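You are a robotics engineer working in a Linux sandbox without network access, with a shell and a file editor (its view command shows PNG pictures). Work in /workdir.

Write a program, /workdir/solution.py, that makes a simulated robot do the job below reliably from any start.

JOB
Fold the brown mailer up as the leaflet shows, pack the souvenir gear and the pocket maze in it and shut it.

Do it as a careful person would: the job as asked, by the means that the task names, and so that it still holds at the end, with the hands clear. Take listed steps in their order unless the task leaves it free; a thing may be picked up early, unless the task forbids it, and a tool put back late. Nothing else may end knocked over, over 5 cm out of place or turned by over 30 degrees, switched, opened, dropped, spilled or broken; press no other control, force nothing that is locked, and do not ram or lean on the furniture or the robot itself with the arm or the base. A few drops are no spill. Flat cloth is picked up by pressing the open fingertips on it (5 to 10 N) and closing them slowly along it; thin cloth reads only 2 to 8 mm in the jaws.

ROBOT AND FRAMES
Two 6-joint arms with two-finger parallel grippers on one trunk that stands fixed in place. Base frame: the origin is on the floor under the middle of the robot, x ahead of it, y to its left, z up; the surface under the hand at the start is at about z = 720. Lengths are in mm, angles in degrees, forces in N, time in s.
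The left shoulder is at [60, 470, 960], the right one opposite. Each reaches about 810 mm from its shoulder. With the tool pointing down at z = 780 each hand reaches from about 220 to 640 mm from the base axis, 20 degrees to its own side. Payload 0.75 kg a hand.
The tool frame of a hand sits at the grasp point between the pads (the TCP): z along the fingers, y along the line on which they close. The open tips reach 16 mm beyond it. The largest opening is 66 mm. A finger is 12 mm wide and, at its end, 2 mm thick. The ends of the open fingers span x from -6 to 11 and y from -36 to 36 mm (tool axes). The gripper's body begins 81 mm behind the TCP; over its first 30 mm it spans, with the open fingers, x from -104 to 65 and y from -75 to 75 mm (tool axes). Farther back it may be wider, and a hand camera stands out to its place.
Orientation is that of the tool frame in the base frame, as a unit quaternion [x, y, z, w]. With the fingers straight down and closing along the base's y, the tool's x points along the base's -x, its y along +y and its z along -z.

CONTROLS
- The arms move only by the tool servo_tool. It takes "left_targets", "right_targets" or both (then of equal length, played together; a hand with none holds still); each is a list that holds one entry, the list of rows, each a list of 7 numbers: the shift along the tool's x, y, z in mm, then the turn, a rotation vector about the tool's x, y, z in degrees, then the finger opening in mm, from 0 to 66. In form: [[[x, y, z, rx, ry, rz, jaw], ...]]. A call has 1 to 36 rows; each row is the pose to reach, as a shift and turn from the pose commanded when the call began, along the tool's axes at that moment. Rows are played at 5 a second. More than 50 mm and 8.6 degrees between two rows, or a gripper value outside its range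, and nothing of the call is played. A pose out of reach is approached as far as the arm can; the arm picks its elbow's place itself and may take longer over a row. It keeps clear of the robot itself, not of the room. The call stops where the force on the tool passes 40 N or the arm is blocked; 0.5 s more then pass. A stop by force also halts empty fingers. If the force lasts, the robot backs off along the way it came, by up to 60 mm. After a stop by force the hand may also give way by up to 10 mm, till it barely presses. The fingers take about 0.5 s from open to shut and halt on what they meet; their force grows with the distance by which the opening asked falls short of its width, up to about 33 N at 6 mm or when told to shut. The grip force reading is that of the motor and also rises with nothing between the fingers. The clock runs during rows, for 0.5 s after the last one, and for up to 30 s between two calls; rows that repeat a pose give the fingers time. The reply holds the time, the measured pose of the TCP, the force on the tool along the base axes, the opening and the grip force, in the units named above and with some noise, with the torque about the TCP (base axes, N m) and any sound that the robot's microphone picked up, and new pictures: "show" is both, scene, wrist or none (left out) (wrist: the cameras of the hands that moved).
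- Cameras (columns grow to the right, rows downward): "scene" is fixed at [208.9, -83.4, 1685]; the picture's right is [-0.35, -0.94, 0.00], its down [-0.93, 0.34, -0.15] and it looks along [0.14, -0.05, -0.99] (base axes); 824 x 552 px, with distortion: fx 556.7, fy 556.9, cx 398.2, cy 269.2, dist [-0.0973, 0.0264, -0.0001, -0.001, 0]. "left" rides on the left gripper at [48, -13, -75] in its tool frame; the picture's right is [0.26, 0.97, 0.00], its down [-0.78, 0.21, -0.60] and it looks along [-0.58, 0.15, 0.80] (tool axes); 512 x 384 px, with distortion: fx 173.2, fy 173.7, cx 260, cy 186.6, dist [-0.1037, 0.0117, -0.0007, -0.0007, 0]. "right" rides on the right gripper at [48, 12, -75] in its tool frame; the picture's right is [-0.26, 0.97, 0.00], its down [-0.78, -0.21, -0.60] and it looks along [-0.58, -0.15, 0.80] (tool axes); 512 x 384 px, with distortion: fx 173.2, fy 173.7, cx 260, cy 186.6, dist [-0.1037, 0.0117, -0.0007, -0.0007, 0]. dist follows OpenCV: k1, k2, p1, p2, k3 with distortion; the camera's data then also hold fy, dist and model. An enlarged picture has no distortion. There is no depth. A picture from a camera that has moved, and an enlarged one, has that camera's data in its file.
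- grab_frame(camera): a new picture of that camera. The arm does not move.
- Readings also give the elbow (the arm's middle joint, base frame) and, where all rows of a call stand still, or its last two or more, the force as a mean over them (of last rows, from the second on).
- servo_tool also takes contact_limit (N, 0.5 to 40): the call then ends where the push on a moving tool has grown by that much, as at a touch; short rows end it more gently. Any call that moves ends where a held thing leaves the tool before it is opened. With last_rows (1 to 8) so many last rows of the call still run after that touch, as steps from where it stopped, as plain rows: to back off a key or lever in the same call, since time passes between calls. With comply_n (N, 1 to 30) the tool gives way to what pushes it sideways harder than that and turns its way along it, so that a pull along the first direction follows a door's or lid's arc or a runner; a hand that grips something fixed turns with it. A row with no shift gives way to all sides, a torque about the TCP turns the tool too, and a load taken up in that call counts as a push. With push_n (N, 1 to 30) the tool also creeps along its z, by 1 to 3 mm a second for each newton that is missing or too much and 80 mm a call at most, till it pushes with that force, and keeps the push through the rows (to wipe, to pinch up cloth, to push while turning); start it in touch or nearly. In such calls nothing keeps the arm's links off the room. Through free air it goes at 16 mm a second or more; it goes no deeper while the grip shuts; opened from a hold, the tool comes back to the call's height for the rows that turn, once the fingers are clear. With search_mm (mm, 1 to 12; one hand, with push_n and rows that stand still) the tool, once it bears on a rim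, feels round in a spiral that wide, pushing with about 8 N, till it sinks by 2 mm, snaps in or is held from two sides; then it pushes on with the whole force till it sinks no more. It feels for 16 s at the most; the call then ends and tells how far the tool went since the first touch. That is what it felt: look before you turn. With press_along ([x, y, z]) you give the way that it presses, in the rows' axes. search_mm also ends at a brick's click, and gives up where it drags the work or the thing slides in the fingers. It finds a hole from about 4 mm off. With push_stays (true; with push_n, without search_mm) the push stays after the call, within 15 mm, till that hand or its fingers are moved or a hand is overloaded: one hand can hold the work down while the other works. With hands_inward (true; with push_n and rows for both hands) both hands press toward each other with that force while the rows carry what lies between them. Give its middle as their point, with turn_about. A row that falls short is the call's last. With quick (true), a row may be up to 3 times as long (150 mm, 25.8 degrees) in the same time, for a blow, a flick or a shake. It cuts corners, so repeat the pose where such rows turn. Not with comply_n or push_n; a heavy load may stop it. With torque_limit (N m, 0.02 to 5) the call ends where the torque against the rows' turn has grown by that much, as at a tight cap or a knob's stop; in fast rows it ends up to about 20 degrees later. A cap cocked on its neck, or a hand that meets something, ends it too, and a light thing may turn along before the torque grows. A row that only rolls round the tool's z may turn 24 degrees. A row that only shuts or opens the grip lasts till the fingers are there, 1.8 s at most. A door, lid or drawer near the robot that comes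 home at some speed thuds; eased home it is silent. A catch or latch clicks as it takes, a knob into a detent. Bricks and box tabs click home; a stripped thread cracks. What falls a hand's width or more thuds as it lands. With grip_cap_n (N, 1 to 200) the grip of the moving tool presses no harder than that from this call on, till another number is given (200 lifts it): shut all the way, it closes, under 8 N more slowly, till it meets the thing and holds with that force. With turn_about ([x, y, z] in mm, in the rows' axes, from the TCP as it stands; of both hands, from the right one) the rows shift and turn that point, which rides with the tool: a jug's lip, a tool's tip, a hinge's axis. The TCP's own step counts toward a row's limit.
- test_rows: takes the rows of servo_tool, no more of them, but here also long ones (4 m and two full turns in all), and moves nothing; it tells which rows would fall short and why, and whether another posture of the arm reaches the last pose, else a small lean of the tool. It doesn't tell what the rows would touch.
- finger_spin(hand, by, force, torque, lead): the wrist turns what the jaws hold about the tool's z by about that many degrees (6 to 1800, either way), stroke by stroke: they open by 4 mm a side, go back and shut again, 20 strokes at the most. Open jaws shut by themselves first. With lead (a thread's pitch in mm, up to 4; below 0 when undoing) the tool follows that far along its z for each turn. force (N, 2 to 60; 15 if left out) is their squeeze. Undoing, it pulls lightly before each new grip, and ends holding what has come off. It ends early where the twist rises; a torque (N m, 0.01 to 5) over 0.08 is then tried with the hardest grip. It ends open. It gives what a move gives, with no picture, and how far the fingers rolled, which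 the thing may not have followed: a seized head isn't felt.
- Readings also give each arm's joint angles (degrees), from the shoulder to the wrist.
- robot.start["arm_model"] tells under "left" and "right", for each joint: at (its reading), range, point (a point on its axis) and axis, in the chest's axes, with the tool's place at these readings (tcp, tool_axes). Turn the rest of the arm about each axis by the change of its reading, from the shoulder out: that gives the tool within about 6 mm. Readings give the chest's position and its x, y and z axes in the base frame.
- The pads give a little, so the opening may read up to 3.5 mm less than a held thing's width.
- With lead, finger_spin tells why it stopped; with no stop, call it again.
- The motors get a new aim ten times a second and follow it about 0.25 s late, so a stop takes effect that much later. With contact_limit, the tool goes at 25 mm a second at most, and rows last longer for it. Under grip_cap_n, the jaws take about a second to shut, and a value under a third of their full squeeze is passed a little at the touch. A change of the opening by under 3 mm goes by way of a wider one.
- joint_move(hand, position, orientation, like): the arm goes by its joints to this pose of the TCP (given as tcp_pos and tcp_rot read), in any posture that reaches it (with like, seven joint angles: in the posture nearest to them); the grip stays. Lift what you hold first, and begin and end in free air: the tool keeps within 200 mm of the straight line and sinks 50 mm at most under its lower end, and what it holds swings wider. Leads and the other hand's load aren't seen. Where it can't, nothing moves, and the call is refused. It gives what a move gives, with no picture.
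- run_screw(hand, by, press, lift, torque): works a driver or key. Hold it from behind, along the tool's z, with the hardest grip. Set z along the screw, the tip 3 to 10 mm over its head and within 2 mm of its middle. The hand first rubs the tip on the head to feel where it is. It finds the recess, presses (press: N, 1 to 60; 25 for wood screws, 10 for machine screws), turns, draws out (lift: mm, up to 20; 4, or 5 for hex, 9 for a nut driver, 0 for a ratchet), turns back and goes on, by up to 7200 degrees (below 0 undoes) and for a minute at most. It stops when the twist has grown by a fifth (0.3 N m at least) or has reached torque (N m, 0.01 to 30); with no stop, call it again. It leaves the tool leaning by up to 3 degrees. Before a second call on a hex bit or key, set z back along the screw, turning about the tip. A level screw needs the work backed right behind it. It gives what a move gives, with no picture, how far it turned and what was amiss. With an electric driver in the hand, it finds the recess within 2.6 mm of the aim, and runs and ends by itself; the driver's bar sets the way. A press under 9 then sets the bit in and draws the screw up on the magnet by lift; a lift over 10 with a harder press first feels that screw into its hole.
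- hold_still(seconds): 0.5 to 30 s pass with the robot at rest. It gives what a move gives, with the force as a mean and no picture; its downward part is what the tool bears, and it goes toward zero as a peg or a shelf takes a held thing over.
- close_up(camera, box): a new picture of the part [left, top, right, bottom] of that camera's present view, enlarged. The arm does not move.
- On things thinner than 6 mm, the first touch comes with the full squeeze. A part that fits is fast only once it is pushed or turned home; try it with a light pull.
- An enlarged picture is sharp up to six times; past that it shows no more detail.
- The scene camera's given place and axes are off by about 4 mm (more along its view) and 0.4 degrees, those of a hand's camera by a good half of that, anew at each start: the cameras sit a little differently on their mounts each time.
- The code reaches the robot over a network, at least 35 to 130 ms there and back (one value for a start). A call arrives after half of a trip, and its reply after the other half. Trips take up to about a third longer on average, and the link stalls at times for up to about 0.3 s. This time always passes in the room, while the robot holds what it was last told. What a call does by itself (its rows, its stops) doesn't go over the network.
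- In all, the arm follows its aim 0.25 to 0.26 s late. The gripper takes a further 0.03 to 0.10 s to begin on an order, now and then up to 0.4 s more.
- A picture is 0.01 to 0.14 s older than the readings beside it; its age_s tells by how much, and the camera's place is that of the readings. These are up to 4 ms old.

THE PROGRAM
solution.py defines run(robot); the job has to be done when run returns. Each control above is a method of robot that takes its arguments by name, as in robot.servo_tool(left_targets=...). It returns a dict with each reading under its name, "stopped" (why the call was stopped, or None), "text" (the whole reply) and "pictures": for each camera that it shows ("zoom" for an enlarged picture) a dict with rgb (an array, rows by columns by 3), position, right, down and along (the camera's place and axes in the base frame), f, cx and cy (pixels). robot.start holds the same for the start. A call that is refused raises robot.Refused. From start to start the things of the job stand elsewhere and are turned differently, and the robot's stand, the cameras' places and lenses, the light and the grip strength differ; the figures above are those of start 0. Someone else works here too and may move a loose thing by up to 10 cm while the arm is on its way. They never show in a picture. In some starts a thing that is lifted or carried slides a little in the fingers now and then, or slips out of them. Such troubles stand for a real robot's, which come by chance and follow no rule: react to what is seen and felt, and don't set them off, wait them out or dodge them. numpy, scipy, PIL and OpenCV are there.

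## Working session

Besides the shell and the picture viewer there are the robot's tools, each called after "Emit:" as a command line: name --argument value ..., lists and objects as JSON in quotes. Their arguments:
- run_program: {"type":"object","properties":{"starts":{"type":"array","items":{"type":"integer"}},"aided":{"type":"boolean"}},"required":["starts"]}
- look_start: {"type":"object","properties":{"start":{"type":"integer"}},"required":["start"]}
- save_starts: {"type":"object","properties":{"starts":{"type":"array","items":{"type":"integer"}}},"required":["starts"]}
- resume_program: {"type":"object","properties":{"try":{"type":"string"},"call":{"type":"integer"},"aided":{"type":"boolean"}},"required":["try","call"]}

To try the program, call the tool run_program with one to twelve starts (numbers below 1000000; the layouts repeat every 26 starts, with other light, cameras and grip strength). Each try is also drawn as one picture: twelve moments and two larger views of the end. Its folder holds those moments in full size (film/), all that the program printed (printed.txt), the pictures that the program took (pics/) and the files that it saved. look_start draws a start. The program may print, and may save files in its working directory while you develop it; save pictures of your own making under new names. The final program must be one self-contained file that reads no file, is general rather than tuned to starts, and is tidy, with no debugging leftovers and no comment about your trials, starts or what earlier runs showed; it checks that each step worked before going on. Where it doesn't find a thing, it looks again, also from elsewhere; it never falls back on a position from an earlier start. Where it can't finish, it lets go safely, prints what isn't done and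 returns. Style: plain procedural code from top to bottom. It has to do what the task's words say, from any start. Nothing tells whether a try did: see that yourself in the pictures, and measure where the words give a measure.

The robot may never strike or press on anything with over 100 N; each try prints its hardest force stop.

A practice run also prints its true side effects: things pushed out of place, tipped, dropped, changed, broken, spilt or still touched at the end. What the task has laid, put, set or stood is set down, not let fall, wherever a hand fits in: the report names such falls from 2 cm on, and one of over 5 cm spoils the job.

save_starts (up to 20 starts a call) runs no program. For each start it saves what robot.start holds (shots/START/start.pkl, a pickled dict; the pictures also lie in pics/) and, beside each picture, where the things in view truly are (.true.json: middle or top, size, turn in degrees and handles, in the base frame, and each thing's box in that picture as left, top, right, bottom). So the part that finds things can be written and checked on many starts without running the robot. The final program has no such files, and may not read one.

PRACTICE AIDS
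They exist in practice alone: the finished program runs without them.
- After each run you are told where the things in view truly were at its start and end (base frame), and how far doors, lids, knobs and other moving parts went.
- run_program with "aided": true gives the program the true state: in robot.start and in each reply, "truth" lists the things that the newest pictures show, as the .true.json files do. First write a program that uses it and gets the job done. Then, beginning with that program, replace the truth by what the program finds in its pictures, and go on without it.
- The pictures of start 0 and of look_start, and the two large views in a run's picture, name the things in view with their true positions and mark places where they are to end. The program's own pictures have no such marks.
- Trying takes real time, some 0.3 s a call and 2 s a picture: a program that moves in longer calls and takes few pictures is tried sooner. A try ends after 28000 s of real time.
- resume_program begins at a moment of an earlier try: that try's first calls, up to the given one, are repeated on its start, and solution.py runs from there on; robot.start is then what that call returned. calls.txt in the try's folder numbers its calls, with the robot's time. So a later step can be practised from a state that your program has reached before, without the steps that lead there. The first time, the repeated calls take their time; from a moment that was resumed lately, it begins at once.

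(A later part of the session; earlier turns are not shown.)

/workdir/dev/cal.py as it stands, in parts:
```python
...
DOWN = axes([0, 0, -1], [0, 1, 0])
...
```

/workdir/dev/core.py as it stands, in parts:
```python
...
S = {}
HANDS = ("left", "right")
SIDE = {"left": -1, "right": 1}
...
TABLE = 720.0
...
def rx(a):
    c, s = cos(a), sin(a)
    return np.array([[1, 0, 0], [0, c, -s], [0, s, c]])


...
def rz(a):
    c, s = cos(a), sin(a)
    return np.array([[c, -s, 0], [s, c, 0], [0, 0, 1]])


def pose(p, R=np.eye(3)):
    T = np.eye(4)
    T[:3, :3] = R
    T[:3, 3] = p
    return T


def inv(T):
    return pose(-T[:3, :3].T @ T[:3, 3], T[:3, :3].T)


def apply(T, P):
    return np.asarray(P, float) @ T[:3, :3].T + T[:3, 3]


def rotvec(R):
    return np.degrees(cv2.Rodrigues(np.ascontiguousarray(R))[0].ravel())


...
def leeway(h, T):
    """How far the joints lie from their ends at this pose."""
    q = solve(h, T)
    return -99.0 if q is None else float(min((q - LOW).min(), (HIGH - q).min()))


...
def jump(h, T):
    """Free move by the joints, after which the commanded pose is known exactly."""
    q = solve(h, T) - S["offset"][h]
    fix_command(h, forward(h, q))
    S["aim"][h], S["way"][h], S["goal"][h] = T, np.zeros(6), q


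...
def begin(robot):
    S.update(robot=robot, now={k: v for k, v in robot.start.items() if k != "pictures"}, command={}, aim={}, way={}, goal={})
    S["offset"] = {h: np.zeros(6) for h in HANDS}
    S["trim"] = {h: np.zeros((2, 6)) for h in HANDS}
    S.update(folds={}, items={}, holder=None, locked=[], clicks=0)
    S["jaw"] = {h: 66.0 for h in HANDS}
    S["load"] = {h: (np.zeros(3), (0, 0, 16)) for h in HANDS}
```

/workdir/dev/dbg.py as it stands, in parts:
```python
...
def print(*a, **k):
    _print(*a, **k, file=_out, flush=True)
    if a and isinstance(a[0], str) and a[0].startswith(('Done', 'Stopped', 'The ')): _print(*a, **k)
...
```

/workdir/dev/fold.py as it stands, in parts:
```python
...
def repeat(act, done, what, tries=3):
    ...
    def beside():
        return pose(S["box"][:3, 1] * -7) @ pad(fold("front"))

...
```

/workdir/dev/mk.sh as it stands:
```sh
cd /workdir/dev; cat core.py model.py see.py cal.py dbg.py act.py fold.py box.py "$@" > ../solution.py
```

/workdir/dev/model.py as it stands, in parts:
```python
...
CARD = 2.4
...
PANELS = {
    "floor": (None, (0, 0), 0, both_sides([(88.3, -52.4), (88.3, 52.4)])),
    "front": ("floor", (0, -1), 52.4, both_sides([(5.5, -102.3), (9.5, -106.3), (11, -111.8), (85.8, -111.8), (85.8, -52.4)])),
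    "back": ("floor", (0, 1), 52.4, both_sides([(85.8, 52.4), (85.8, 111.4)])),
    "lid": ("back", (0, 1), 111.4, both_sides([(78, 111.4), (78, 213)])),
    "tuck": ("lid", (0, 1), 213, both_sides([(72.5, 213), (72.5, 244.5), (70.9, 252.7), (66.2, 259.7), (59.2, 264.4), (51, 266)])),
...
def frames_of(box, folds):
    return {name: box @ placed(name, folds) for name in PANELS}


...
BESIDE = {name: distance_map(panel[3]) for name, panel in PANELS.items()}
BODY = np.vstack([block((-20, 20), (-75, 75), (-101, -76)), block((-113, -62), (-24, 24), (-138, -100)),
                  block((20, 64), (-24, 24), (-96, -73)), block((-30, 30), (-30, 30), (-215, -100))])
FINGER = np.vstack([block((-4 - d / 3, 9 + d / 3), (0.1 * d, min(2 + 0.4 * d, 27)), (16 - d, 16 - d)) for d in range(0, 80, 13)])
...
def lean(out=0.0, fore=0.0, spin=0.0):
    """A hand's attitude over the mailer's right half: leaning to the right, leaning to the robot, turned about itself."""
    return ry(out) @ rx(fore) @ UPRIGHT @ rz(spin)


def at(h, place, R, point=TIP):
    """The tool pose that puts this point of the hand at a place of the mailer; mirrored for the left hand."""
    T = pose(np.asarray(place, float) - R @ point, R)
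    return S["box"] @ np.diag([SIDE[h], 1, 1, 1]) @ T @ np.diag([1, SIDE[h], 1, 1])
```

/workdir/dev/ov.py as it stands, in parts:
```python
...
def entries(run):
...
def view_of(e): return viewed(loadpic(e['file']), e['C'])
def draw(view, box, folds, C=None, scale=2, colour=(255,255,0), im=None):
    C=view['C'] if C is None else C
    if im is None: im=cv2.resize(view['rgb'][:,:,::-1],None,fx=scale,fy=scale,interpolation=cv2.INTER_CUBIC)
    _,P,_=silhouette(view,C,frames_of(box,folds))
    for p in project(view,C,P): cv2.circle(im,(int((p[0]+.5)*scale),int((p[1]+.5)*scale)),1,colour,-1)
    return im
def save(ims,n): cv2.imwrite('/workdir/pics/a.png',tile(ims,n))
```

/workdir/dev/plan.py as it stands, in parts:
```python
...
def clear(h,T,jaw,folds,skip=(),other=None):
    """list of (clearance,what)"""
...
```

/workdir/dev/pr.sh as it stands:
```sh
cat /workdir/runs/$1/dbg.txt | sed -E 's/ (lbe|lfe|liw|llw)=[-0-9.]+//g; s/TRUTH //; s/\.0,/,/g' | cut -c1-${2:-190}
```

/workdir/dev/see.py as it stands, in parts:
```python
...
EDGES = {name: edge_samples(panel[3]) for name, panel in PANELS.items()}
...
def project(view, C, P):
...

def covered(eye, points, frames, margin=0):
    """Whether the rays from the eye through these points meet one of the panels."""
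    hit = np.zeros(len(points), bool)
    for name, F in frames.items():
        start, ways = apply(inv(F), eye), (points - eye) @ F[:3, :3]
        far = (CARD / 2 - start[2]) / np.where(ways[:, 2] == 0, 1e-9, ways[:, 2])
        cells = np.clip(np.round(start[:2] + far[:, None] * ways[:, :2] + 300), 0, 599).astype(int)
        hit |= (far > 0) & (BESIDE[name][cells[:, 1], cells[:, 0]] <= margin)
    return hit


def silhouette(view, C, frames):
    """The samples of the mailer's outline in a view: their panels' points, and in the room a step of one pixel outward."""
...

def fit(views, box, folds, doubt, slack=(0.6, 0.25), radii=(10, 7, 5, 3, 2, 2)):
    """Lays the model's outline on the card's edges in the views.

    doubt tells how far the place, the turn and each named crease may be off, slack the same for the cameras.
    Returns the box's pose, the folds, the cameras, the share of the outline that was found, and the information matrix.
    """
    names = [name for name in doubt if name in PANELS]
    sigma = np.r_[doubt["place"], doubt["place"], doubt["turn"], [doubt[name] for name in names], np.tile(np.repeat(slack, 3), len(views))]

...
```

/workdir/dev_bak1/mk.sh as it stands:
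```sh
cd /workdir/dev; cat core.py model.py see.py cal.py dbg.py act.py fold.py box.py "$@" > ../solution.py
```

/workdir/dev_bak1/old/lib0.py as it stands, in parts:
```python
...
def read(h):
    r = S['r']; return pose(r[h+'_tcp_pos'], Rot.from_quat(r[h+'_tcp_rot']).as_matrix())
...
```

```bash
cd /workdir/dev; for s in 2 21 16; do echo == $s; cat ../runs/064_start$s/dbg.txt | sed -E 's/ (lbe|lfe|liw|rbe|rfe|riw|low|row)=[-0-9.]+//g; s/TRUTH //; s/\.0,/,/g; s/np.float64\(([0-9]+)\.[0-9]+\)/\1/' | awk '/MARK wings/{p=1} p' | grep -v "^detour" | head -17| cut -c1-150; done
```

```text
== 2
MARK wings call 559 t 1150.7
  fit left 0.74 [345.6  46.2] -95.6 moved [-3.3  0.6] b=79.6 l=4.0
survey [346, 40, 722.0] -94.0 1 bw=83.1 fw=88.1 llw=84.2 lwt=82.5 rlw=85.4 rwt=83.1
lid (82, 86) [343, 41, 723.0] -93.0 1 bw=87.8 fw=88.1 llw=84.1 lwt=82.5 l=9.3 rlw=85.4 rwt=83.1 tf=69.7
 l tip [-12.5  13.2 148.1] err [-1.  4.  2.] rot [0.7 0.2 0.1] F [ 5.7  6.3 -2.3] w 66.0 0.1
lid (59, 86) [341, 42, 722.0] -91.0 1 bw=91.3 fw=88.1 llw=84.1 lwt=82.6 l=23.0 rlw=85.4 rwt=83.1 tf=69.6
 l tip [-11.7 -17.6 139.4] err [-0.2  6.   4.2] rot [ 0.8 -0.2  0.3] F [ 8.1 10.   0.5] w 66.0 0.1
lid (36, 86) [333, 46, 721.0] -86.0 0 fw=88.1 llw=87.1 lwt=87.9 l=37.6 rlw=87.3 rwt=83.1 tf=63.9
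 l tip [-10.1 -43.6 123.8] err [ 1.4  5.8 11.6] rot [ 0.7 -1.   1. ] F [-4.4 -1.1 14.6] w 66.0 0.6
  fit left 0.29 0.20 0.32 0.71 0.61 0.79 [307.6  54.4] -87.4 moved [ -4.4 -38.6] l=18.8
survey [309, 48, 721.0] -87.0 0 bw=91.3 fw=88.1 llw=84.2 lwt=87.9 l=18.0 rlw=85.6 rwt=83.1 tf=68.6
  fit right 0.81 [309.4  50.3] -86.5 moved [4.2 1.6] b=90.2
survey [309, 48, 721.0] -87.0 0 llw=84.2 lwt=87.9 l=18.0 rlw=85.6 rwt=83.1 tf=68.6
holding r tip [87.7 -3.9 62.7] err [-1.8  1.1  0.7] rot [-0.5  0.3 -0.9] F [ 5.3 -3.1 23.9] w 46.1 0.0
  fit left 0.86 [308.3  52.8] -87.8 moved [-2.6 -1. ] b=89.6 l=19.7
survey [309, 48, 721.0] -87.0 0 bw=91.3 fw=88.1 llw=84.2 lwt=87.9 l=18.0 rlw=85.6 rwt=83.1 tf=68.6
lid (64, 86) [309, 48, 721.0] -87.0 0 bw=91.3 fw=88.1 llw=84.2 lwt=87.9 l=24.1 rlw=85.6 rwt=83.1 tf=70.2
== 21
MARK wings call 587 t 1217.5
  fit left 0.83 [342.4  45.2] -97.0 moved [-2.3  0.5] b=80.7 l=-0.1
survey [347, 42, 721.0] -96.0 0 bw=83.1 fw=88.7 llw=87.9 lwt=82.5 rlw=88.7 rwt=81.5
lid (84, 86) [346, 43, 722.0] -96.0 0 bw=88.4 fw=88.7 llw=87.9 lwt=82.5 l=7.7 rlw=88.7 rwt=81.5 tf=69.9
 l tip [-12.6  13.9 144.5] err [-1.   1.5 -1.9] rot [ 0.1 -0.   0.1] F [ 9.8 11.6 -1.2] w 66.0 0.5
lid (60, 86) [342, 45, 722.0] -93.0 0 bw=91.3 fw=88.7 llw=87.9 lwt=82.5 l=21.3 rlw=88.7 rwt=81.5 tf=69.9
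 l tip [-13.7 -17.7 138.9] err [-2.2  4.5  2.9] rot [ 0.5 -0.4  0.3] F [ 6.8 10.1  1.9] w 65.9 1.0
lid (36, 86) [341, 46, 721.0] -92.0 0 fw=88.7 llw=87.9 lwt=82.5 l=47.7 rlw=88.7 rwt=81.5 tf=69.9
 l tip [-11.2 -47.2 113.7] err [0.3 2.3 1.5] rot [ 0.4 -0.5  0.1] F [1.1 2.3 6.8] w 65.5 0.1
lid (36, 65, 118) [339, 47, 721.0] -91.0 0 bw=91.3 fw=88.7 llw=88.0 lwt=82.5 l=50.2 rlw=88.7 rwt=81.5 tf=131.5
 l tip [-11.  -19.   91.8] err [ 0.5 -1.2 -1.1] rot [ 0.1 -0.  -0.3] F [ 4.7  5.  -2.2] w 36.6 3.9
lid (21, 65, 96) [339, 47, 721.0] -91.0 0 fw=88.7 llw=88.2 lwt=82.6 l=60.4 rlw=88.7 rwt=81.5 tf=118.8
 l tip [-10.4 -27.8  77.3] err [1.1 2.7 3. ] rot [ 0.3 -0.4 -0. ] F [ 0.5  2.8 -1.4] w 48.9 2.9
lid (-2, 80) [327, 52, 721.0] -86.0 0 fw=88.9 llw=88.8 lwt=82.6 l=85.1 rlw=88.8 rwt=81.5 tf=46.0
 l tip [-11.2 -58.1  65.5] err [0.4 2.5 6.4] rot [ 0.5 -0.6  0.2] F [-3.8 -0.5 17.4] w 65.2 0.0
  fit left 0.37 0.59 0.15 0.50 0.83 0.45 [317.8  54. ] -83.6 moved [ -5.7 -25.5] l=55.4
survey [322, 53, 721.0] -84.0 0 bw=91.3 fw=89.2 llw=88.0 lwt=82.6 l=52.3 rlw=88.8 rwt=81.5 tf=62.3
== 16
MARK wings call 577 t 1152.2
  fit left 0.76 [343.2  51.6] -92.9 moved [-3.5 -0.5] b=81.5 l=-2.3
survey [342, 44, 721.0] -92.0 0 bw=83.0 fw=89.1 llw=86.7 lwt=80.3 rlw=86.2 rwt=80.9
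lid (85, 86) [342, 45, 722.0] -91.0 0 bw=87.3 fw=89.1 llw=86.7 lwt=80.3 l=7.4 rlw=86.2 rwt=80.9 tf=68.1
 l tip [-13.   17.9 148.2] err [-1.5  4.   1.7] rot [ 0.6 -0.1  0.2] F [ 6.6  7.5 -2.3] w 65.9 0.0
lid (60, 86) [339, 46, 722.0] -89.0 0 bw=91.3 fw=89.1 llw=86.7 lwt=80.5 l=21.5 rlw=86.1 rwt=80.9 tf=68.1
 l tip [-14.1 -17.4 141.3] err [-2.6  4.1  5. ] rot [ 0.8 -0.3  0.3] F [7.9 9.8 0.8] w 65.9 0.1
lid (36, 86) [338, 47, 721.0] -89.0 0 fw=89.0 llw=87.9 lwt=80.5 l=49.4 rlw=88.1 rwt=80.9 tf=68.1
 l tip [-10.5 -47.8 113.1] err [1.  1.7 0.8] rot [ 0.5 -0.2  0.5] F [1.3 2.5 5.1] w 65.9 0.1
lid (36, 65, 118) [337, 47, 721.0] -88.0 0 fw=89.0 llw=88.0 lwt=80.5 l=50.6 rlw=88.0 rwt=80.9 tf=122.4
 l tip [ -9.8 -20.6  93.3] err [ 1.7 -2.8  0.5] rot [-0.3 -0.2  0. ] F [ 9.   3.1 -1.3] w 39.1 0.9
lid (21, 65, 96) [337, 47, 721.0] -88.0 0 fw=89.0 llw=88.3 lwt=80.5 l=61.1 rlw=88.3 rwt=80.9 tf=111.2
 l tip [-10.2 -28.2  78.8] err [1.3 2.2 4.5] rot [ 0.4 -0.5 -0. ] F [ 0.3 -1.  -2.4] w 48.7 2.1
lid (-2, 80) [336, 48, 721.0] -88.0 0 fw=89.0 llw=88.8 lwt=80.5 l=85.7 rlw=88.8 rwt=80.9 tf=41.1
 l tip [-11.6 -59.3  65.2] err [-0.   1.3  6.1] rot [ 0.5 -0.   0.1] F [-8.6 -2.2 17. ] w 65.6 0.1
  fit left 0.54 0.87 0.49 [336.9  54. ] -88.4 moved [-2.  -6.4] l=54.8
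survey [336, 47, 721.0] -88.0 0 bw=91.3 fw=89.3 llw=88.0 lwt=80.6 l=53.4 rlw=88.1 rwt=80.9 tf=51.7
```

```bash
cd /workdir/dev; cat > t14.py <<'EOF'
from ov import *
import multiprocessing as mp
NAMES={'back':'back wall','front':'front wall','lid':'lid','tuck':'tuck flap'}
for h in HANDS: NAMES.update({f'{h} front ear':f'{h} front ear',f'{h} back ear':f'{h} back ear',f'{h} wing':f'{h} lid wing',f'{h} outer':f'{h} outer wall',f'{h} top':f'{h} wall top',f'{h} inner':f'{h} inner wall'})
def true_state(e):
    t=e['truth']; m=t['brown mailer']
    return pose([*m['centre'][:2],TABLE],rz(m['yaw'])),{k:t[n]['now'] for k,n in NAMES.items() if n in t},m['n']==e['n']
def job(e):
    B,F,fresh=true_state(e)
    if not fresh: return None
    v=view_of(e)
    b,f,(C,),s,_=fit([v],B,F,{'place':8,'turn':3})
    D=inv(B)@b
    return e['run'],e['by'][1]+'/'+e['by'][2],e['h'],D[0,3],D[1,3],np.degrees(np.arctan2(D[1,0],D[0,0])),s
if __name__=='__main__':
    runs=[os.path.basename(r) for r in glob.glob('/workdir/runs/06[34]_*')]
    E=[e for r in runs if r[-2:] not in('t1','t6','22','t5','t4') for e in entries(r) if e['by'][0]=='observe']
    print(len(E),os.cpu_count())
    R=[r for r in mp.Pool().map(job,E) if r]
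    pickle.dump(R,open('/tmp/R.pkl','wb'))
    base={r:np.median([x[3:6] for x in R if x[0]==r and x[1]=='hover/pry'],0) for r in set(x[0] for x in R)}
    print('base',np.mean(list(base.values()),0),np.std(list(base.values()),0))
    keys=list(dict.fromkeys((x[1],x[2]) for x in R))
    for k in keys:
        A=np.array([[*(np.array(x[3:6])-base[x[0]]),x[6]] for x in R if (x[1],x[2])==k])
        print('%-26s %-5s'%k,len(A),np.median(A,0),A.std(0))
EOF
time python3 t14.py
```

```text
501 2
base [-0.5   0.44  0.1 ] [2.17 2.87 0.43]
survey/lay_out             left  21 [-0.72 -0.11 -0.06  0.98] [0.73 0.65 0.34 0.02]
hover/pry                  left  33 [-0.06  0.06 -0.01  0.99] [0.75 0.64 0.25 0.06]
survey/pry_wing            left  11 [-1.1  -0.02  0.06  0.95] [0.6  0.46 0.25 0.01]
hover/lift_back            left  11 [-1.79  0.21  0.02  0.99] [0.87 0.88 0.22 0.01]
survey/lift_back           left  11 [-1.17 -0.24 -0.25  0.94] [0.63 0.47 0.33 0.02]
survey/centre              left  11 [-1.02 -0.51 -0.11  0.93] [0.54 0.62 0.17 0.01]
hover/pry                  right 11 [ 0.41 -0.13  0.02  0.97] [0.58 0.67 0.16 0.06]
survey/pry_side            right 11 [ 0.06  0.35 -0.01  0.95] [0.82 0.64 0.21 0.02]
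survey/pry_side            left  11 [-1.12 -0.53 -0.    0.94] [0.59 0.59 0.28 0.02]
survey/pry_front           left  11 [-1.07 -0.34  0.    0.94] [0.58 0.66 0.27 0.02]
hover/raise_front          left  11 [ 0.27 -0.14  0.05  0.96] [0.28 0.63 0.27 0.02]
survey/raise_front         left  11 [-1.75 -2.1  -0.28  0.91] [0.59 0.58 0.31 0.03]
survey/raise_back          left  11 [-0.97 -0.53 -0.02  0.91] [0.61 0.54 0.35 0.02]
survey/fold_ears           left  22 [-0.89 -0.5  -0.2   0.95] [0.55 0.56 0.38 0.04]
survey/fold_ears           right 22 [ 0.8   0.01 -0.15  0.95] [0.96 0.78 0.38 0.03]
survey/pinch               right 22 [ 0.12 -0.14  0.04  0.91] [0.93 0.82 0.37 0.07]
survey/raise_side          left  22 [-2.66 -0.26 -0.86  0.72] [2.63 0.69 0.59 0.1 ]
survey/pinch               left  11 [-2.15 -0.84 -0.12  0.88] [0.68 0.45 0.42 0.04]
survey/raise_side          right 22 [ 0.83 -0.5   0.17  0.87] [2.14 1.05 0.46 0.09]
survey/close_side          right 22 [ 0.1  -0.39  0.14  0.82] [2.07 0.89 0.49 0.08]
survey/close_side          left  22 [-0.61  0.14 -0.58  0.72] [0.92 0.62 0.46 0.03]
survey/slide_box           right 11 [1.02 1.05 0.17 0.78] [1.2  0.78 0.4  0.05]
survey/pack                right 22 [0.53 0.66 0.11 0.83] [1.   0.86 0.44 0.04]
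survey/hold_wall           left  11 [-1.82  0.36 -0.68  0.8 ] [0.73 0.57 0.27 0.01]
survey/fold_tuck           right 22 [ 1.61 -0.51  0.52  0.8 ] [1.57 1.31 0.48 0.06]
survey/fold_wing           right 26 [ 1.92 -0.9   0.18  0.8 ] [2.36 0.84 0.58 0.06]
survey/hold_wall           right 15 [ 2.87 -0.15 -0.3   0.82] [1.55 0.76 0.45 0.05]
survey/fold_wing           left  26 [-2.99 -0.64 -0.79  0.82] [1.47 1.5  0.62 0.03]
survey/shut_lid            left  28 [-3.76 -0.9  -0.04  0.82] [1.12 0.71 0.45 0.03]
real	2m5.752s
user	3m28.191s
sys	0m3.262s
```

```bash
cd /workdir/dev; cat > t15.py <<'EOF'
from t14 import *
R=pickle.load(open('/tmp/R.pkl','rb'))
base={r:np.median([x[3:6] for x in R if x[0]==r and x[1]=='hover/pry'],0) for r in set(x[0] for x in R)}
def corrected(e):
    B,F,_=true_state(e); b=base[e['run']]
    return B@pose([b[0],b[1],0],rz(b[2])),F
if __name__=='__main__':
    ims=[]
    for run,by,k in (('064_start9','shut_lid',0),('064_start18','hold_wall',1)):
        e=[e for e in entries(run) if e['by'][2]==by][k]
        B,F=corrected(e); v=view_of(e)
        im=draw(v,B,F,scale=4); _,P,_=silhouette(v,v['C'],frames_of(B,F)); p=project(v,v['C'],P)*4; a=p.min(0).astype(int)-20; b=p.max(0).astype(int)+20
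        ims.append(im[a[1]:b[1],a[0]:b[0]])
    save(ims,2)
EOF
python3 t15.py
```

```text
(no output)
```

View /workdir/pics/a.png

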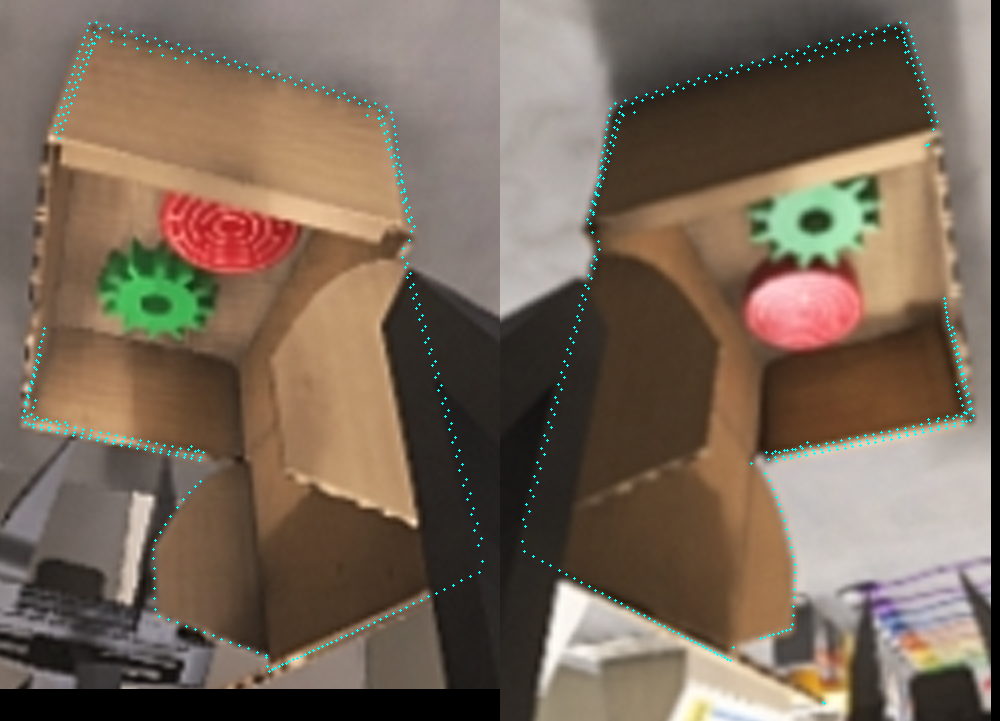

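```bash
cd /workdir/dev; python3 - <<'EOF'
s=open('see.py').read()
i=s.index('def covered'); j=s.index('def fit(')
s=s[:i]+'''def beside(eye, points, name, F, face=CARD / 2):
    """How far from a panel the rays from the eye through these points pass, in its plane."""
    start, ways = apply(inv(F), eye), (points - eye) @ F[:3, :3]
    far = (face - start[2]) / np.where(ways[:, 2] == 0, 1e-9, ways[:, 2])
    cells = np.clip(np.round(start[:2] + far[:, None] * ways[:, :2] + 300), 0, 599).astype(int)
    return np.where(far > 0, BESIDE[name][cells[:, 1], cells[:, 0]], 99)


def covered(eye, points, frames, margin=0):
    """Whether the rays from the eye through these points meet one of the panels."""
    return np.any([beside(eye, points, name, F) <= margin for name, F in frames.items()], 0)


def silhouette(view, C, frames):
    """The samples of the mailer's outline in a view: their panels' points, and in the room a step of one pixel outward."""
    eye, own, places, steps = C[:3, 3], {}, [], []
    faces = {name: CARD * (apply(inv(F), eye)[2] > CARD / 2) for name, F in frames.items()}
    for name, F in frames.items():
        own[name] = EDGES[name][:, 0] + [0, 0, faces[name]]
        P = apply(F, own[name])
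        across = np.cross(EDGES[name][:, 1] @ F[:3, :3].T, P - eye)
        across /= np.linalg.norm(across, axis=1)[:, None]
        outward = (across * (EDGES[name][:, 2] @ F[:3, :3].T)).sum(1)
        places.append(P)
        steps.append(across * (np.sign(outward) * (np.abs(outward) > 0.15) * np.abs((P - eye) @ C[:3, 2]) / view["f"])[:, None])
    places, steps = np.vstack(places), np.vstack(steps)
    owners = np.repeat(list(own), [len(p) for p in own.values()])
    pixels = project(view, C, places)
    keep = steps.any(1) & (pixels > 4).all(1) & (pixels < np.array(view["tan"].shape[::-1]) - 5).all(1)
    for n in (3, 7):
        keep[keep] = ~covered(eye, (places + n * steps)[keep], frames)
    for name, F in frames.items():
        keep[keep] = (owners[keep] == name) | (beside(eye, (places + 0.5 * steps)[keep], name, F, faces[name]) > 0)
    return {name: points[keep[owners == name]] for name, points in own.items()}, places[keep], steps[keep]


'''+s[j:]
open('see.py','w').write(s)
EOF
cat > t16.py <<'EOF'
from t15 import *
DOUBT={'hold_wall':{'back':3},'fold_wing':{'back':3,'lid':2},'shut_lid':{'back':3,'lid':3},'fold_tuck':{'back':3,'lid':2},'close_side':{'back':4},'raise_side':{'back':4},'pack':{'back':3},'pinch':{'back':4,'front':4}}
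def job(e):
    if not true_state(e)[2]: return None
    B,F=corrected(e); v=view_of(e); out=[]
    for folds,doubt in ((F,{}),(e['folds'],DOUBT[e['by'][2]])):
        if doubt and any(abs(F.get(k,0)-folds.get(k,0))>25 for k in PANELS if 'ear' not in k): folds={**folds,**{k:F[k] for k in F if abs(F[k]-folds.get(k,0))>25}}
        b,f,(C,),s,_=fit([v],B,folds,{'place':8,'turn':3,**doubt}); D=inv(B)@b
        out+=[D[0,3],D[1,3],np.degrees(np.arctan2(D[1,0],D[0,0])),s]
    return e['by'][2],e['h'],out+[f['back']-F.get('back',0),f.get('lid',0)-F.get('lid',0)]
if __name__=='__main__':
    E=[e for r in ['063_start3','063_start7','063_start11','064_start9','064_start18','064_start25','064_start8'] for e in entries(r) if e['by'][0]=='observe' and e['by'][2] in DOUBT]
    R=[r for r in mp.Pool().map(job,E) if r]
    np.set_printoptions(precision=1)
    for k in dict.fromkeys(x[:2] for x in R):
        A=np.array([x[2] for x in R if x[:2]==k]); A[:,[3,7]]*=10
        print('%-10s %-5s'%k,len(A),np.median(A,0),A.std(0)[4:])
EOF
time python3 t16.py
```

```text
pinch      right 14 [-0.5  0.3  0.2  9.7 -1.4  0.1  0.2  9.7 -2.5  3.6] [1.1 0.7 0.4 0.2 0.4 0.3]
raise_side left  14 [-1.1 -0.7  0.   8.8 -0.3 -1.9 -0.4  9.1 -3.1  3.8] [0.7 1.1 0.3 0.4 0.4 0.3]
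pinch      left  7 [-0.6 -0.4  0.   9.3  0.6 -1.2  0.   9.5 -3.   3.8] [1.  0.3 0.3 0.2 0.3 0.3]
raise_side right 14 [ 0.6  0.   0.1  9.5  0.6 -0.8  0.3  9.4 -2.8  3.9] [1.  1.1 0.4 0.4 0.3 0.3]
close_side right 14 [-0.   0.3 -0.1  9.1 -0.7 -0.4  0.1  9.3 -2.8  3.7] [1.  0.9 0.3 0.3 0.4 0.4]
close_side left  14 [ 0.8 -0.3 -0.1  9.   1.  -2.  -0.9  9.  -3.4  3.8] [1.  0.5 0.5 0.4 0.3 0.3]
pack       right 14 [-0.2  0.8  0.2  9.4 -1.7 -1.6  0.4  9.3 -3.6  3.8] [1.  1.2 0.3 0.2 0.4 0.3]
hold_wall  left  7 [ 0.4 -0.   0.   9.7  0.7 -1.6 -0.7  9.8 -3.3  3.8] [0.7 0.6 0.3 0.1 0.3 0.3]
fold_tuck  right 14 [-0.1  0.4  0.3  9.3 -0.6  0.1  0.4  9.2 -1.8  1.8] [1.2 0.7 0.4 0.4 1.  2.1]
fold_wing  right 18 [-0.   0.4  0.2  8.9 -0.7  0.1  0.6  9.2 -1.8  1.8] [1.2 0.5 0.4 0.7 0.4 1.4]
hold_wall  right 7 [-0.3  0.7  0.   8.9 -2.  -0.5  0.8  8.5 -3.2  3.1] [1.5 0.6 0.8 0.9 1.3 2.4]
fold_wing  left  14 [-0.4 -0.4 -0.1  9.4  0.7 -1.4 -0.8  9.6 -1.6  1.3] [0.5 0.6 0.7 0.2 0.8 1.4]
shut_lid   left  14 [ 0.2 -0.7 -0.1  9.6  1.  -1.6 -0.7  9.8 -1.7  0.3] [0.4 0.6 0.4 0.1 0.3 2.6]
real	1m30.546s
user	2m23.923s
sys	0m1.319s
```

```bash
cd /workdir/dev; cat > sm.sh <<'EOF'
for d in /workdir/runs/$1_start*; do echo "${d##*/}: $(awk '/^MARK/{printf "%s %d, ", substr($2,1,4), $NF-t; t=$NF}' $d/dbg.txt) $(grep -h '^Done\|^Stopped' $d/dbg.txt | cut -c1-60)"; grep -h "^stopped\|out of reach\|thud" $d/dbg.txt | sed 's/out of reach, approached as far as the arm can//' | cut -c1-130 | sed 's/^/      /'; done
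EOF
sh sm.sh 064 | grep -v "robot's body"; cat ../runs/064_start21/dbg.txt | sed -E 's/ (lbe|lfe|llw)=[-0-9.]+//g; s/TRUTH //; s/\.0,/,/g' | awk '/MARK raised/{p=1} /MARK packed/{exit} p' | grep -v "^detour\|^survey" | cut -c1-170 | head -40
```

```text
064_start1: end 115,  Stopped: the pocket maze could not be moved. Not done: fold 
064_start16: laid 215, cent 97, prie 97, wall 92, ears 124, rais 98, clos 71, clos 74, pack 108, wing 170, end 172,  Stopped: the lid does not stay shut. Not done: shut the mail
064_start18: laid 144, cent 105, prie 98, wall 96, ears 128, rais 106, clos 74, clos 80, pack 111, wing 178, end 61,  Done.
064_start2: laid 185, cent 102, prie 102, wall 94, ears 126, rais 104, clos 73, clos 78, pack 110, wing 174, end 95,  Done.
064_start21: laid 280, cent 102, prie 93, wall 91, ears 126, rais 98, clos 72, clos 76, pack 102, wing 173, end 111,  Done.
      stopped: 634 stopped in row 18 (left hand): the force on the tool passed its limit at 46 N (the readings are from after the stop);
064_start22: end 198,  
064_start25: laid 147, cent 103, prie 98, wall 95, ears 124, rais 98, clos 71, clos 77, pack 111, wing 172, end 58,  Done.
064_start4: laid 179, cent 100, prie 98, wall 94, ears 125, rais 102, clos 73, clos 76, pack 110, wing 224, end 96,  Done.
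      stopped: 618 stopped in row 8 (left hand): the force on the tool passed its limit at 48 N (the readings are from after the stop); 
064_start5: laid 336, end 94,  Stopped: the mailer was not made out. Not done: fold the mai
064_start6: end 150,  Stopped: the souvenir gear could not be moved. Not done: fol
064_start8: laid 274, cent 103, prie 96, wall 92, ears 126, rais 103, clos 72, clos 78, pack 114, wing 172, end 59,  Done.
064_start9: laid 221, cent 100, prie 94, wall 95, ears 126, rais 103, clos 73, clos 76, pack 116, wing 175, end 59,  Done.
MARK raised call 389 t 792.9
  fit right 0.83 [361.6  31.9] -89.9 moved [-0.2  0.5] b=72.3
top [365, 32, 724.0] -91.0 2 bw=89.5 fw=92.6 low=41.9 l=2.4 rbe=84.9 riw=16.2 rlw=5.2 row=43.0
 r tip [ 68.1  55.8 103.2] err [ 2.1  2.7 -0.7] rot [ 0.1 -0.2 -0.2] F [-3.9  8.4 -5.7] w 0.0 17.9
swept [365, 32, 721.0] -90.0 0 fw=90.3 liw=15.5 low=41.9 rbe=89.5 rfe=89.5 riw=56.6 row=90.0 rwt=68.5
 r tip [ 99.8 -26.8  44.9] err [-1.3  1.8 -0.3] rot [ 0.3  0.4 -0.4] F [0.9 0.3 7.5] w 66.1 0.6
squeezed [366, 32, 721.0] -90.0 0 bw=82.5 fw=90.1 liw=15.5 low=41.9 rbe=89.5 rfe=89.5 riw=109.1 row=90.0 rwt=71.0
 r tip [ 84.6 -14.2  11.5] err [-1.4  1.8  0.5] rot [ 0.4 -0.1 -0.1] F [ 3.6 -1.8  5.7] w 8.2 16.6
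TEXT 412 ['heard: click, click']
rocked [365, 32, 722.0] -90.0 0 bw=82.5 fw=90.2 liw=15.5 low=41.9 rbe=90.0 rfe=89.9 riw=100.0 row=90.4 rwt=80.3
 r tip [ 85.4 -14.9   9.9] err [-0.6  1.1 -1.1] rot [ 0.4  0.4 -0.5] F [ 8.  -3.6  5. ] w 9.3 16.1
  fit right 0.90 0.78 [361.2  31.4] -90.2 moved [ 0.6 -0.4] b=79.9
pressed [365, 31, 721.0] -91.0 0 fw=90.1 liw=15.5 low=41.9 rbe=90.1 rfe=89.5 riw=98.2 row=89.9 rwt=81.1
 r tip [ 83.5 -24.7  61.4] err [-0.5  0.3 -1.6] rot [ 0.3  0.2 -0.2] F [-4.1  2.7 22.7] w 0.0 19.6
 [365, 31, 722.0] -91.0 0 bw=82.7 fw=90.2 liw=15.5 low=41.9 rbe=89.5 rfe=89.5 riw=97.6 row=89.6 rwt=81.6
MARK closed call 425 t 865.3
  fit right 0.95 [360.2  34.1] -90.0 moved [-2.8 -1.1] f=87.4 b=80.1
pinched j2.0 g24.4 F[-0.4  1.4  7.5] [363, 34, 724.0] -90.0 2 bw=82.7 fw=90.0 liw=15.5 low=41.8 rbe=89.5 rfe=89.5 riw=97.6 row=89.6 rwt=81.6
  fit left 0.73 [357.3  36.2] -91.9 moved [-2.  -2.9] b=78.6
swept [363, 34, 721.0] -90.0 0 bw=82.9 fw=90.1 liw=32.4 low=90.2 lwt=86.6 rbe=89.4 riw=97.7 row=89.6 rwt=81.6
 l tip [-98.8 -26.8  46.8] err [2.3 1.9 1.6] rot [ 0.2 -0.6  0.1] F [4.6 3.7 8.9] w 66.0 0.6
squeezed [363, 35, 721.0] -91.0 0 bw=83.9 fw=90.1 liw=108.8 low=89.9 lwt=71.4 rbe=89.4 rfe=89.5 riw=97.7 row=89.6 rwt=81.6
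 l tip [-82.1 -14.7  11.3] err [3.9 1.3 0.3] rot [ 0.1 -0.5  0.2] F [ 0.5 -0.9  2.3] w 8.5 17.2
TEXT 453 ['heard: click, click']
rocked [362, 36, 722.0] -90.0 0 bw=83.9 fw=90.1 liw=100.1 low=90.4 lwt=80.3 rbe=89.4 rfe=89.5 riw=97.7 row=89.6 rwt=81.6
 l tip [-83.4 -16.8   9.6] err [ 2.6 -0.8 -1.4] rot [ 0.  -0.6  0.6] F [-5.1 -4.1  6.3] w 9.5 16.4
  fit left 0.79 0.62 [357.4  36.8] -90.5 moved [-0.6  0.1] b=80.6
pressed [362, 36, 721.0] -90.0 0 bw=83.9 fw=90.1 liw=97.4 low=89.6 lwt=81.8 rbe=89.4 riw=97.7 row=89.6 rwt=81.6
 l tip [-83.6 -25.8  61.8] err [ 0.4 -0.8 -1.2] rot [ 0.1 -0.1  0. ] F [ 2.9  1.7 21.8] w 0.1 19.1
 [362, 36, 721.0] -90.0 0 bw=83.9 fw=90.1 liw=96.8 low=89.5 lwt=82.5 rbe=89.4 riw=97.7 row=89.6 rwt=81.6
MARK closed call 466 t 941.3
  fit right 0.78 [340.   37.5] -89.0 moved [2.5 2. ] b=80.5
pick souvenir gear right [ 2.6  0.  -9.7] [ 491.4 -129.9] [ 489.5 -130. ] [492, -131, 728.0]
gripped j52.6 g25.4 F[ 6.7 -7.9  4. ] [344, 38, 721.0] -90.0 0 bw=83.9 low=89.5 lwt=82.5 rbe=89.4 riw=97.7 row=89.6 rwt=81.5
down j52.6 g25.5 F[14.7 -5.8  5.5] [344, 38, 721.0] -90.0 0 bw=83.9 fw=90.1 liw=96.8 low=89.5 lwt=82.5 rbe=89.4 riw=97.7 row=89.6 rwt=81.5
 r tip [-32.9  13.7  14. ] err [-0.9  0.7  2.5] rot [ 0.3  0.  -0. ] F [14.7 -5.8  5.5] w 52.6 25.5
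inside souvenir gear 459 [-35.3   9.3  14. ]
  fit right 0.85 [335.1  44.5] -92.3 moved [-7.1 -4.8] b=80.6
pick pocket maze right [ 2.7  3.9 -8.8] [521.7 -73.9] [522.  -74.2] [524, -74, 728.0]
gripped j54.6 g24.9 F[ 6.9 -7.5  2.9] [339, 44, 721.0] -93.0 0 bw=83.9 liw=96.8 low=89.5 lwt=82.5 rbe=89.4 riw=97.7 row=89.6 rwt=81.5
```

```bash
cd /workdir/dev; cat > r3.py <<'EOF'


def run(robot):
    begin(robot)
    for h in HANDS: jump(h, pose([330, -300 * SIDE[h], 930], DOWN))
    jump('right', pose([350, -100, 900], DOWN))
    def plat(T,jaw=66):
        finger = FINGER + [0, jaw / 2, 0]
        P0=np.vstack([BODY, finger, finger * [1, -1, 1]]); P=apply(T,P0); d=np.maximum(P[:,0]-170,P[:,2]-852); i=d.argmin()
        return '%.0f'%d[i],P[i].round(),P0[i].round()
    def ok(T0, T):
        rows=[]
        for E in (T0, T):
            D = inv(S['command']['right']) @ E
            rows.append([*D[:3, 3].tolist(), *rotvec(D[:3, :3]).tolist(), 66.0])
        t = robot.test_rows(right_targets=[rows])['text']
        return 'body' not in t, t
    M = rz(-90)
    for tag, R in (('down', DOWN), ('rail', DOWN @ rz(-80)), ('d405', DOWN @ rz(150)), ('hold', M @ lean(45, 5)), ('astride', M @ rx(38) @ lean(8, 0, -90))):
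        for y, z in ((30, 740), (-100, 790), (-220, 740)):
            T0 = pose([400, y, z], R); lo, hi = 150., 400.
            for _ in range(7):
                m = (lo + hi) / 2; good, t = ok(T0, pose([m, y, z], R))
                lo, hi = (lo, m) if good else (m, hi)
            print(tag, y, z, round(hi), plat(pose([hi, y, z], R)), leeway('right', pose([hi, y, z], R)).__round__())
    print(t)
    for tag, R in (('down', DOWN), ('hold', M @ lean(45, 5))):
        lo, hi = 750., 1000.
        for _ in range(7):
            m = (lo + hi) / 2; good, t = ok(pose([350, -50, 950], R), pose([200, -50, m], R))
            lo, hi = (lo, m) if good else (m, hi)
        print('top', tag, hi, plat(pose([200, -50, hi], R)))
EOF
sh mk.sh r3.py
```

```text
(no output)
```

Emit:
run_program --starts '[5]'

```text
start 5: the program ran to its end; ended at 15 s after 122 calls; force stops 0; side effects: none; picture: runs/065_start5/film.png
truly, at the start (base frame, mm): brown mailer middle [289.0, 23.0, 721.0], turned -113.0 degrees; souvenir gear middle [323.0, -282.0, 728.0], turned 63.0 degrees; brown mailer inside top [293.0, 21.0, 723.0], turned -113.0 degrees; pocket maze middle [437.0, -141.0, 731.0], turned 165.0 degrees; brown mailer back wall middle [365.0, -9.0, 721.0], turned to -0.0 degrees (shut 90.0, open 0.0); brown mailer right lid wing middle [402.0, -131.0, 721.0], turned to -0.0 degrees (shut 90.0, open 0.0); brown mailer left back ear middle [405.0, 91.0, 721.0], turned to 0.0 degrees (shut 90.0, open 0.0); brown mailer left outer wall middle [334.0, 132.0, 721.0], turned to -0.0 degrees (shut 90.0, open 0.0); brown mailer lid middle [439.0, -40.0, 721.0], turned to -0.0 degrees (shut 90.0, open 0.0); brown mailer left wall top middle [347.0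, 162.0, 721.0], turned to -0.0 degrees (shut 90.0, open 0.0); brown mailer left lid wing middle [477.0, 51.0, 721.0], turned to 0.0 degrees (shut 90.0, open 0.0); brown mailer right back ear middle [322.0, -108.0, 721.0], turned to 0.0 degrees (shut 90.0, open 0.0); brown mailer front wall middle [214.0, 54.0, 721.0], turned to -0.0 degrees (shut 90.0, open 0.0); brown mailer left front ear middle [256.0, 153.0, 721.0], turned to -0.0 degrees (shut 90.0, open 0.0); brown mailer left inner wall middle [359.0, 192.0, 721.0], turned to -0.0 degrees (shut 90.0, open 0.0); brown mailer right inner wall middle [219.0, -146.0, 722.0], turned to -0.0 degrees (shut 90.0, open 0.0)
truly, at the end (base frame, mm): brown mailer middle [289.0, 23.0, 721.0], turned -113.0 degrees; souvenir gear middle [323.0, -282.0, 728.0], turned 63.0 degrees; brown mailer inside top [293.0, 21.0, 723.0], turned -113.0 degrees; pocket maze middle [437.0, -141.0, 731.0], turned 165.0 degrees; brown mailer right back ear middle [322.0, -108.0, 721.0], turned to 0.0 degrees (shut 90.0, open 0.0); brown mailer right lid wing middle [402.0, -131.0, 721.0], turned to -0.0 degrees (shut 90.0, open 0.0); brown mailer back wall middle [365.0, -9.0, 721.0], turned to -0.0 degrees (shut 90.0, open 0.0); brown mailer right outer wall middle [244.0, -86.0, 721.0], turned to 0.0 degrees (shut 90.0, open 0.0); brown mailer lid middle [439.0, -40.0, 721.0], turned to -0.0 degrees (shut 90.0, open 0.0); brown mailer right wall top middle [231.0, -117.0, 722.0], turned to -0.0 degrees (shut 90.0, open 0.0); brown mailer right inner wall middle [219.0, -146.0, 722.0], turned to -0.0 degrees (shut 90.0, open 0.0); brown mailer left inner wall middle [359.0, 192.0, 721.0], turned to -0.0 degrees (shut 90.0, open 0.0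); brown mailer tuck flap middle [510.0, -69.0, 721.0], turned to 0.0 degrees (shut 90.0, open 0.0); brown mailer left wall top middle [347.0, 162.0, 721.0], turned to -0.0 degrees (shut 90.0, open 0.0); brown mailer right front ear middle [173.0, -46.0, 721.0], turned to -0.0 degrees (shut 90.0, open 0.0); brown mailer left front ear middle [256.0, 153.0, 721.0], turned to -0.0 degrees (shut 90.0, open 0.0)
truly, parts that move: brown mailer back wall turns from 90 (shut) to 0 (open) degrees: -0 at the start, -0 to -0 on the way, -0 at the end; brown mailer right lid wing turns from 90 (shut) to 0 (open) degrees: -0 at the start, -0 to -0 on the way, -0 at the end; brown mailer left back ear turns from 90 (shut) to 0 (open) degrees: 0 at the start, 0 to 0 on the way, 0 at the end; brown mailer left outer wall turns from 90 (shut) to 0 (open) degrees: -0 at the start, -0 to -0 on the way, -0 at the end; brown mailer lid turns from 90 (shut) to 0 (open) degrees: -0 at the start, -0 to -0 on the way, -0 at the end; brown mailer left wall top turns from 90 (shut) to 0 (open) degrees: -0 at the start, -0 to -0 on the way, -0 at the end; brown mailer left lid wing turns from 90 (shut) to 0 (open) degrees: 0 at the start, 0 to 0 on the way, 0 at the end; brown mailer right back ear turns from 90 (shut) to 0 (open) degrees: 0 at the start, 0 to 0 on the way, 0 at the end
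```

```bash
cat /workdir/runs/065*/dbg.txt | cut -c1-200
```

```text
down 30 740 152 ('-50', array([117.,  71., 802.]), array([ 35.,  41., -62.])) 20
down -100 790 205 ('0', array([170., -59., 852.]), array([ 35.,  41., -62.])) 42
down -220 740 242 ('8', array([ 178., -244.,  836.]), array([ 64., -24., -96.])) 23
rail 30 740 152 ('-76', array([ 92.,  14., 776.]), array([ 26.,  56., -36.])) 20
rail -100 790 238 ('3', array([ 173., -124.,  852.]), array([ 35.,  60., -62.])) 40
rail -220 740 254 ('6', array([ 176., -227.,  841.]), array([  20.,   75., -101.])) 24
d405 30 740 152 ('-64', array([106.,  68., 776.]), array([-21., -56., -36.])) 20
d405 -100 790 152 ('-52', array([118., -67., 800.]), array([-13., -45., -10.])) 34
d405 -220 740 152 ('-64', array([ 106., -182.,  776.]), array([-21., -56., -36.])) 18
hold 30 740 248 ('6', array([176., -51., 787.]), array([ 64., -24., -96.])) 16
hold -100 790 212 ('-28', array([ 142., -164.,  821.]), array([ 64., -24., -73.])) 24
hold -220 740 248 ('6', array([ 176., -301.,  787.]), array([ 64., -24., -96.])) 23
astride 30 740 296 ('1', array([171., -24., 852.]), array([  30.,   30., -172.])) 17
astride -100 790 296 ('4', array([174., -94., 825.]), array([ -20.,   75., -101.])) 31
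astride -220 740 298 ('2', array([ 171., -259.,  854.]), array([  15.,   30., -172.])) 30
right hand would fall short: row 2 (row 2: the arm would meet the robot's body; short by 3.0 mm and 0.0 degrees; no clear posture reaches the last pose from here; it does with the tool turned by [-9.0
top down 792.96875 ('-1', array([169., -10., 842.]), array([ 31.,  40., -49.]))
top hold 849.609375 ('-5', array([ 165., -118.,  847.]), array([ 31., -50., -49.]))
```

```bash
cd /workdir/dev; cat > p13.py <<'EOF'
from plan import *
S['offset']={h:np.zeros(6) for h in HANDS}
S['box']=pose([297,110,720],rz(-90))
for place,R,tag in (([68,-34],lean(45,5),'now'),([68,-30],lean(45,0),'a'),([68,-30],lean(45,-5),'b'),([75,-25],lean(50,0),'c'),([80,-20],lean(52,0),'d'),([80,-15],lean(55,0),'e'),([80,-25],rz(-8)@lean(52,0),'f'),([80,-20],lean(52,0,15),'g')):
    T=at('right',[*place,CARD],R); w={}
    for a in range(0,112,6):
        out,q=clear('right',T,0,{'back':a,'left wing':15})
        for d,n in out:
            if 'floor' in n or n.endswith(('outer','top','inner','front','front ear')) : continue
            if d<w.get(n,(99,))[0]: w[n]=(d,a)
    print(tag,[(n,round(d),a) for n,(d,a) in sorted(w.items(),key=lambda x:x[1][0])[:6]])
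EOF
python3 p13.py; sed -n 50,85p plan.py | cut -c1-200
```

```text
now [('d405-right wing', 10, 102), ('rail-table', 13, 0), ('q5', 17, 0), ('cam-platform', 22, 0), ('rail-lid', 30, 108), ('q4', 34, 0)]
a [('d405-right wing', 6, 72), ('motor-right wing', 10, 108), ('rail-table', 14, 0), ('rail-lid', 19, 108), ('q5', 22, 0), ('rail-tuck', 30, 108)]
b [('d405-right wing', 1, 66), ('rail-right wing', 4, 108), ('rail-lid', 11, 108), ('motor-right wing', 12, 102), ('rail-table', 13, 0), ('rail-tuck', 28, 108)]
c [('rail-table', 4, 0), ('rail-right wing', 10, 108), ('d405-right wing', 22, 66), ('rail-lid', 24, 108), ('q5', 32, 0), ('finger-right back ear', 33, 108)]
d [('rail-table', 0, 0), ('rail-right wing', 6, 108), ('finger-right back ear', 29, 108), ('rail-lid', 30, 108), ('d405-right wing', 31, 66), ('q5', 36, 0)]
e [('rail-table', -6, 0), ('rail-right wing', 3, 108), ('finger-right back ear', 25, 108), ('rail-lid', 34, 108), ('d405-right wing', 35, 60), ('finger-back', 35, 108)]
f [('rail-table', 0, 0), ('rail-right wing', 17, 108), ('q4', 21, 0), ('cam-platform', 27, 0), ('q5', 33, 0), ('rail-lid', 36, 108)]
g [('rail-table', -3, 0), ('rail-right wing', 0, 108), ('finger-right back ear', 24, 108), ('rail-lid', 32, 108), ('q5', 36, 0), ('finger-back', 37, 108)]
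        out.append((d.min(),names[lab[d.argmin()]]+'-'+n))
    if other is not None:
        d=other.query(allp[::2])[0]; out.append((d.min(),names[lab[::2][d.argmin()]]+'-other'))
    return sorted(out),q
def tree(h,T,jaw): return cKDTree(np.vstack(list(world(h,T,jaw)[0].values())))
def report(tag,h,frames,skip=(),other=None,n=4):
    best={}; Q=[]
    wh={}
    for T,jaw,folds in frames:
        o,q=clear(h,T,jaw,folds,skip,other); Q.append(q)
        for c,w in o:
            if c<best.get(w,99): best[w]=c; wh[w]=apply(inv(S['box']),T[:3,3]).round().astype(int)
    o=sorted((c,w+str(wh[w]).replace('  ',' ')) for w,c in best.items())
    if tag is not None:
        Qa=np.array([q for q in Q if q is not None]).reshape(-1,6)
        print(tag,' '.join('%s %.0f;'%(w,c) for c,w in o[:n]),'| q3',Qa[:,2].round()[[0,-1]] if len(Qa) else '','q4',Qa[:,3].round()[[0,-1]] if len(Qa) else '','q5min',Qa[:,4].min().round() if len(Qa)
    return o[0][0]
def draw(hands,folds,name='a'):
    ims=[]
    for ax in ((0,2),(1,2),(0,1)):
        im=np.full((520,620,3),255,np.uint8)
        def px(P): return np.round(np.c_[310+P[:,ax[0]]*1.1,(470 if ax[1]==2 else 330)-P[:,ax[1]]*1.1]).astype(np.int32)
        for h,T,jaw in hands:
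            for p in px(apply(inv(S['box']),np.vstack(list(world(h,T,jaw)[0].values())))): cv2.circle(im,tuple(map(int,p)),0,(200,80,0) if h=='left' else (0,120,0),-1)
        for n,(_,_,_,o) in PANELS.items(): cv2.polylines(im,[px(apply(placed(n,folds),np.c_[o,[1.2]*len(o)]))],True,(0,60,200),1,cv2.LINE_AA)
        ims.append(im)
    cv2.imwrite(f'/workdir/pics/{name}.png',np.hstack(ims))
def setbox(x,y,yaw=-90): S['box']=pose([x,y,720],rz(yaw))
def sym(**k):
    d={}
    for n,a in k.items():
        n=n.replace('_',' ')
        if n in PANELS: d[n]=a
        else:
            for h in HANDS: d[f'{h} {n}']=a
    return d
```

```bash
cd /workdir/dev; cat > p13.py <<'EOF'
from plan import *
S['offset']={h:np.zeros(6) for h in HANDS}
S['box']=pose([299,110,720],rz(-90))
def ev(x,show=False):
    v,out,fore,spin=x
    T=at('right',[68,v,CARD],lean(out,fore,spin)); w={}
    for a in (54,66,78,90,100,108):
        o,q=clear('right',T,0,{'back':a,'left wing':15})
        for d,n in o:
            if 'floor' in n or n.endswith(('outer','top','inner','front','front ear')) : continue
            d-=16*('platform' in n)
            if d<w.get(n,(99,))[0]: w[n]=(d,a)
    if show: print(x,[(n,round(d),a) for n,(d,a) in sorted(w.items(),key=lambda x:x[1][0])[:5]])
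    return min(d for d,a in w.values())
import itertools
R=sorted(((ev(x),x) for x in itertools.product((-30,-40),(45,49,53),(-4,2,8),(-30,-15,0))),reverse=True)
for _,x in R[:6]: ev(x,1)
EOF
time python3 p13.py
```

```text
(-30, 45, 2, 0) [('d405-right wing', 8, 100), ('rail-table', 14, 54), ('cam-platform', 18, 54), ('q5', 19, 54), ('rail-lid', 22, 108)]
(-40, 45, 2, 0) [('cam-platform', 8, 54), ('d405-right wing', 8, 108), ('rail-table', 14, 54), ('q5', 19, 54), ('rail-lid', 31, 108)]
(-30, 45, 8, 0) [('cam-platform', 7, 54), ('d405-right wing', 12, 108), ('rail-table', 12, 54), ('q5', 15, 54), ('q4', 23, 54)]
(-30, 49, 2, 0) [('rail-table', 6, 54), ('d405-right wing', 16, 100), ('cam-platform', 18, 54), ('rail-lid', 25, 108), ('q5', 27, 54)]
(-40, 49, 2, 0) [('rail-table', 6, 54), ('cam-platform', 8, 54), ('d405-right wing', 15, 108), ('q5', 27, 54), ('rail-lid', 34, 108)]
(-40, 45, -4, 0) [('d405-right wing', 5, 78), ('rail-table', 13, 54), ('cam-platform', 18, 54), ('rail-lid', 21, 108), ('q5', 27, 54)]
real	0m7.116s
user	0m7.184s
sys	0m0.140s
```

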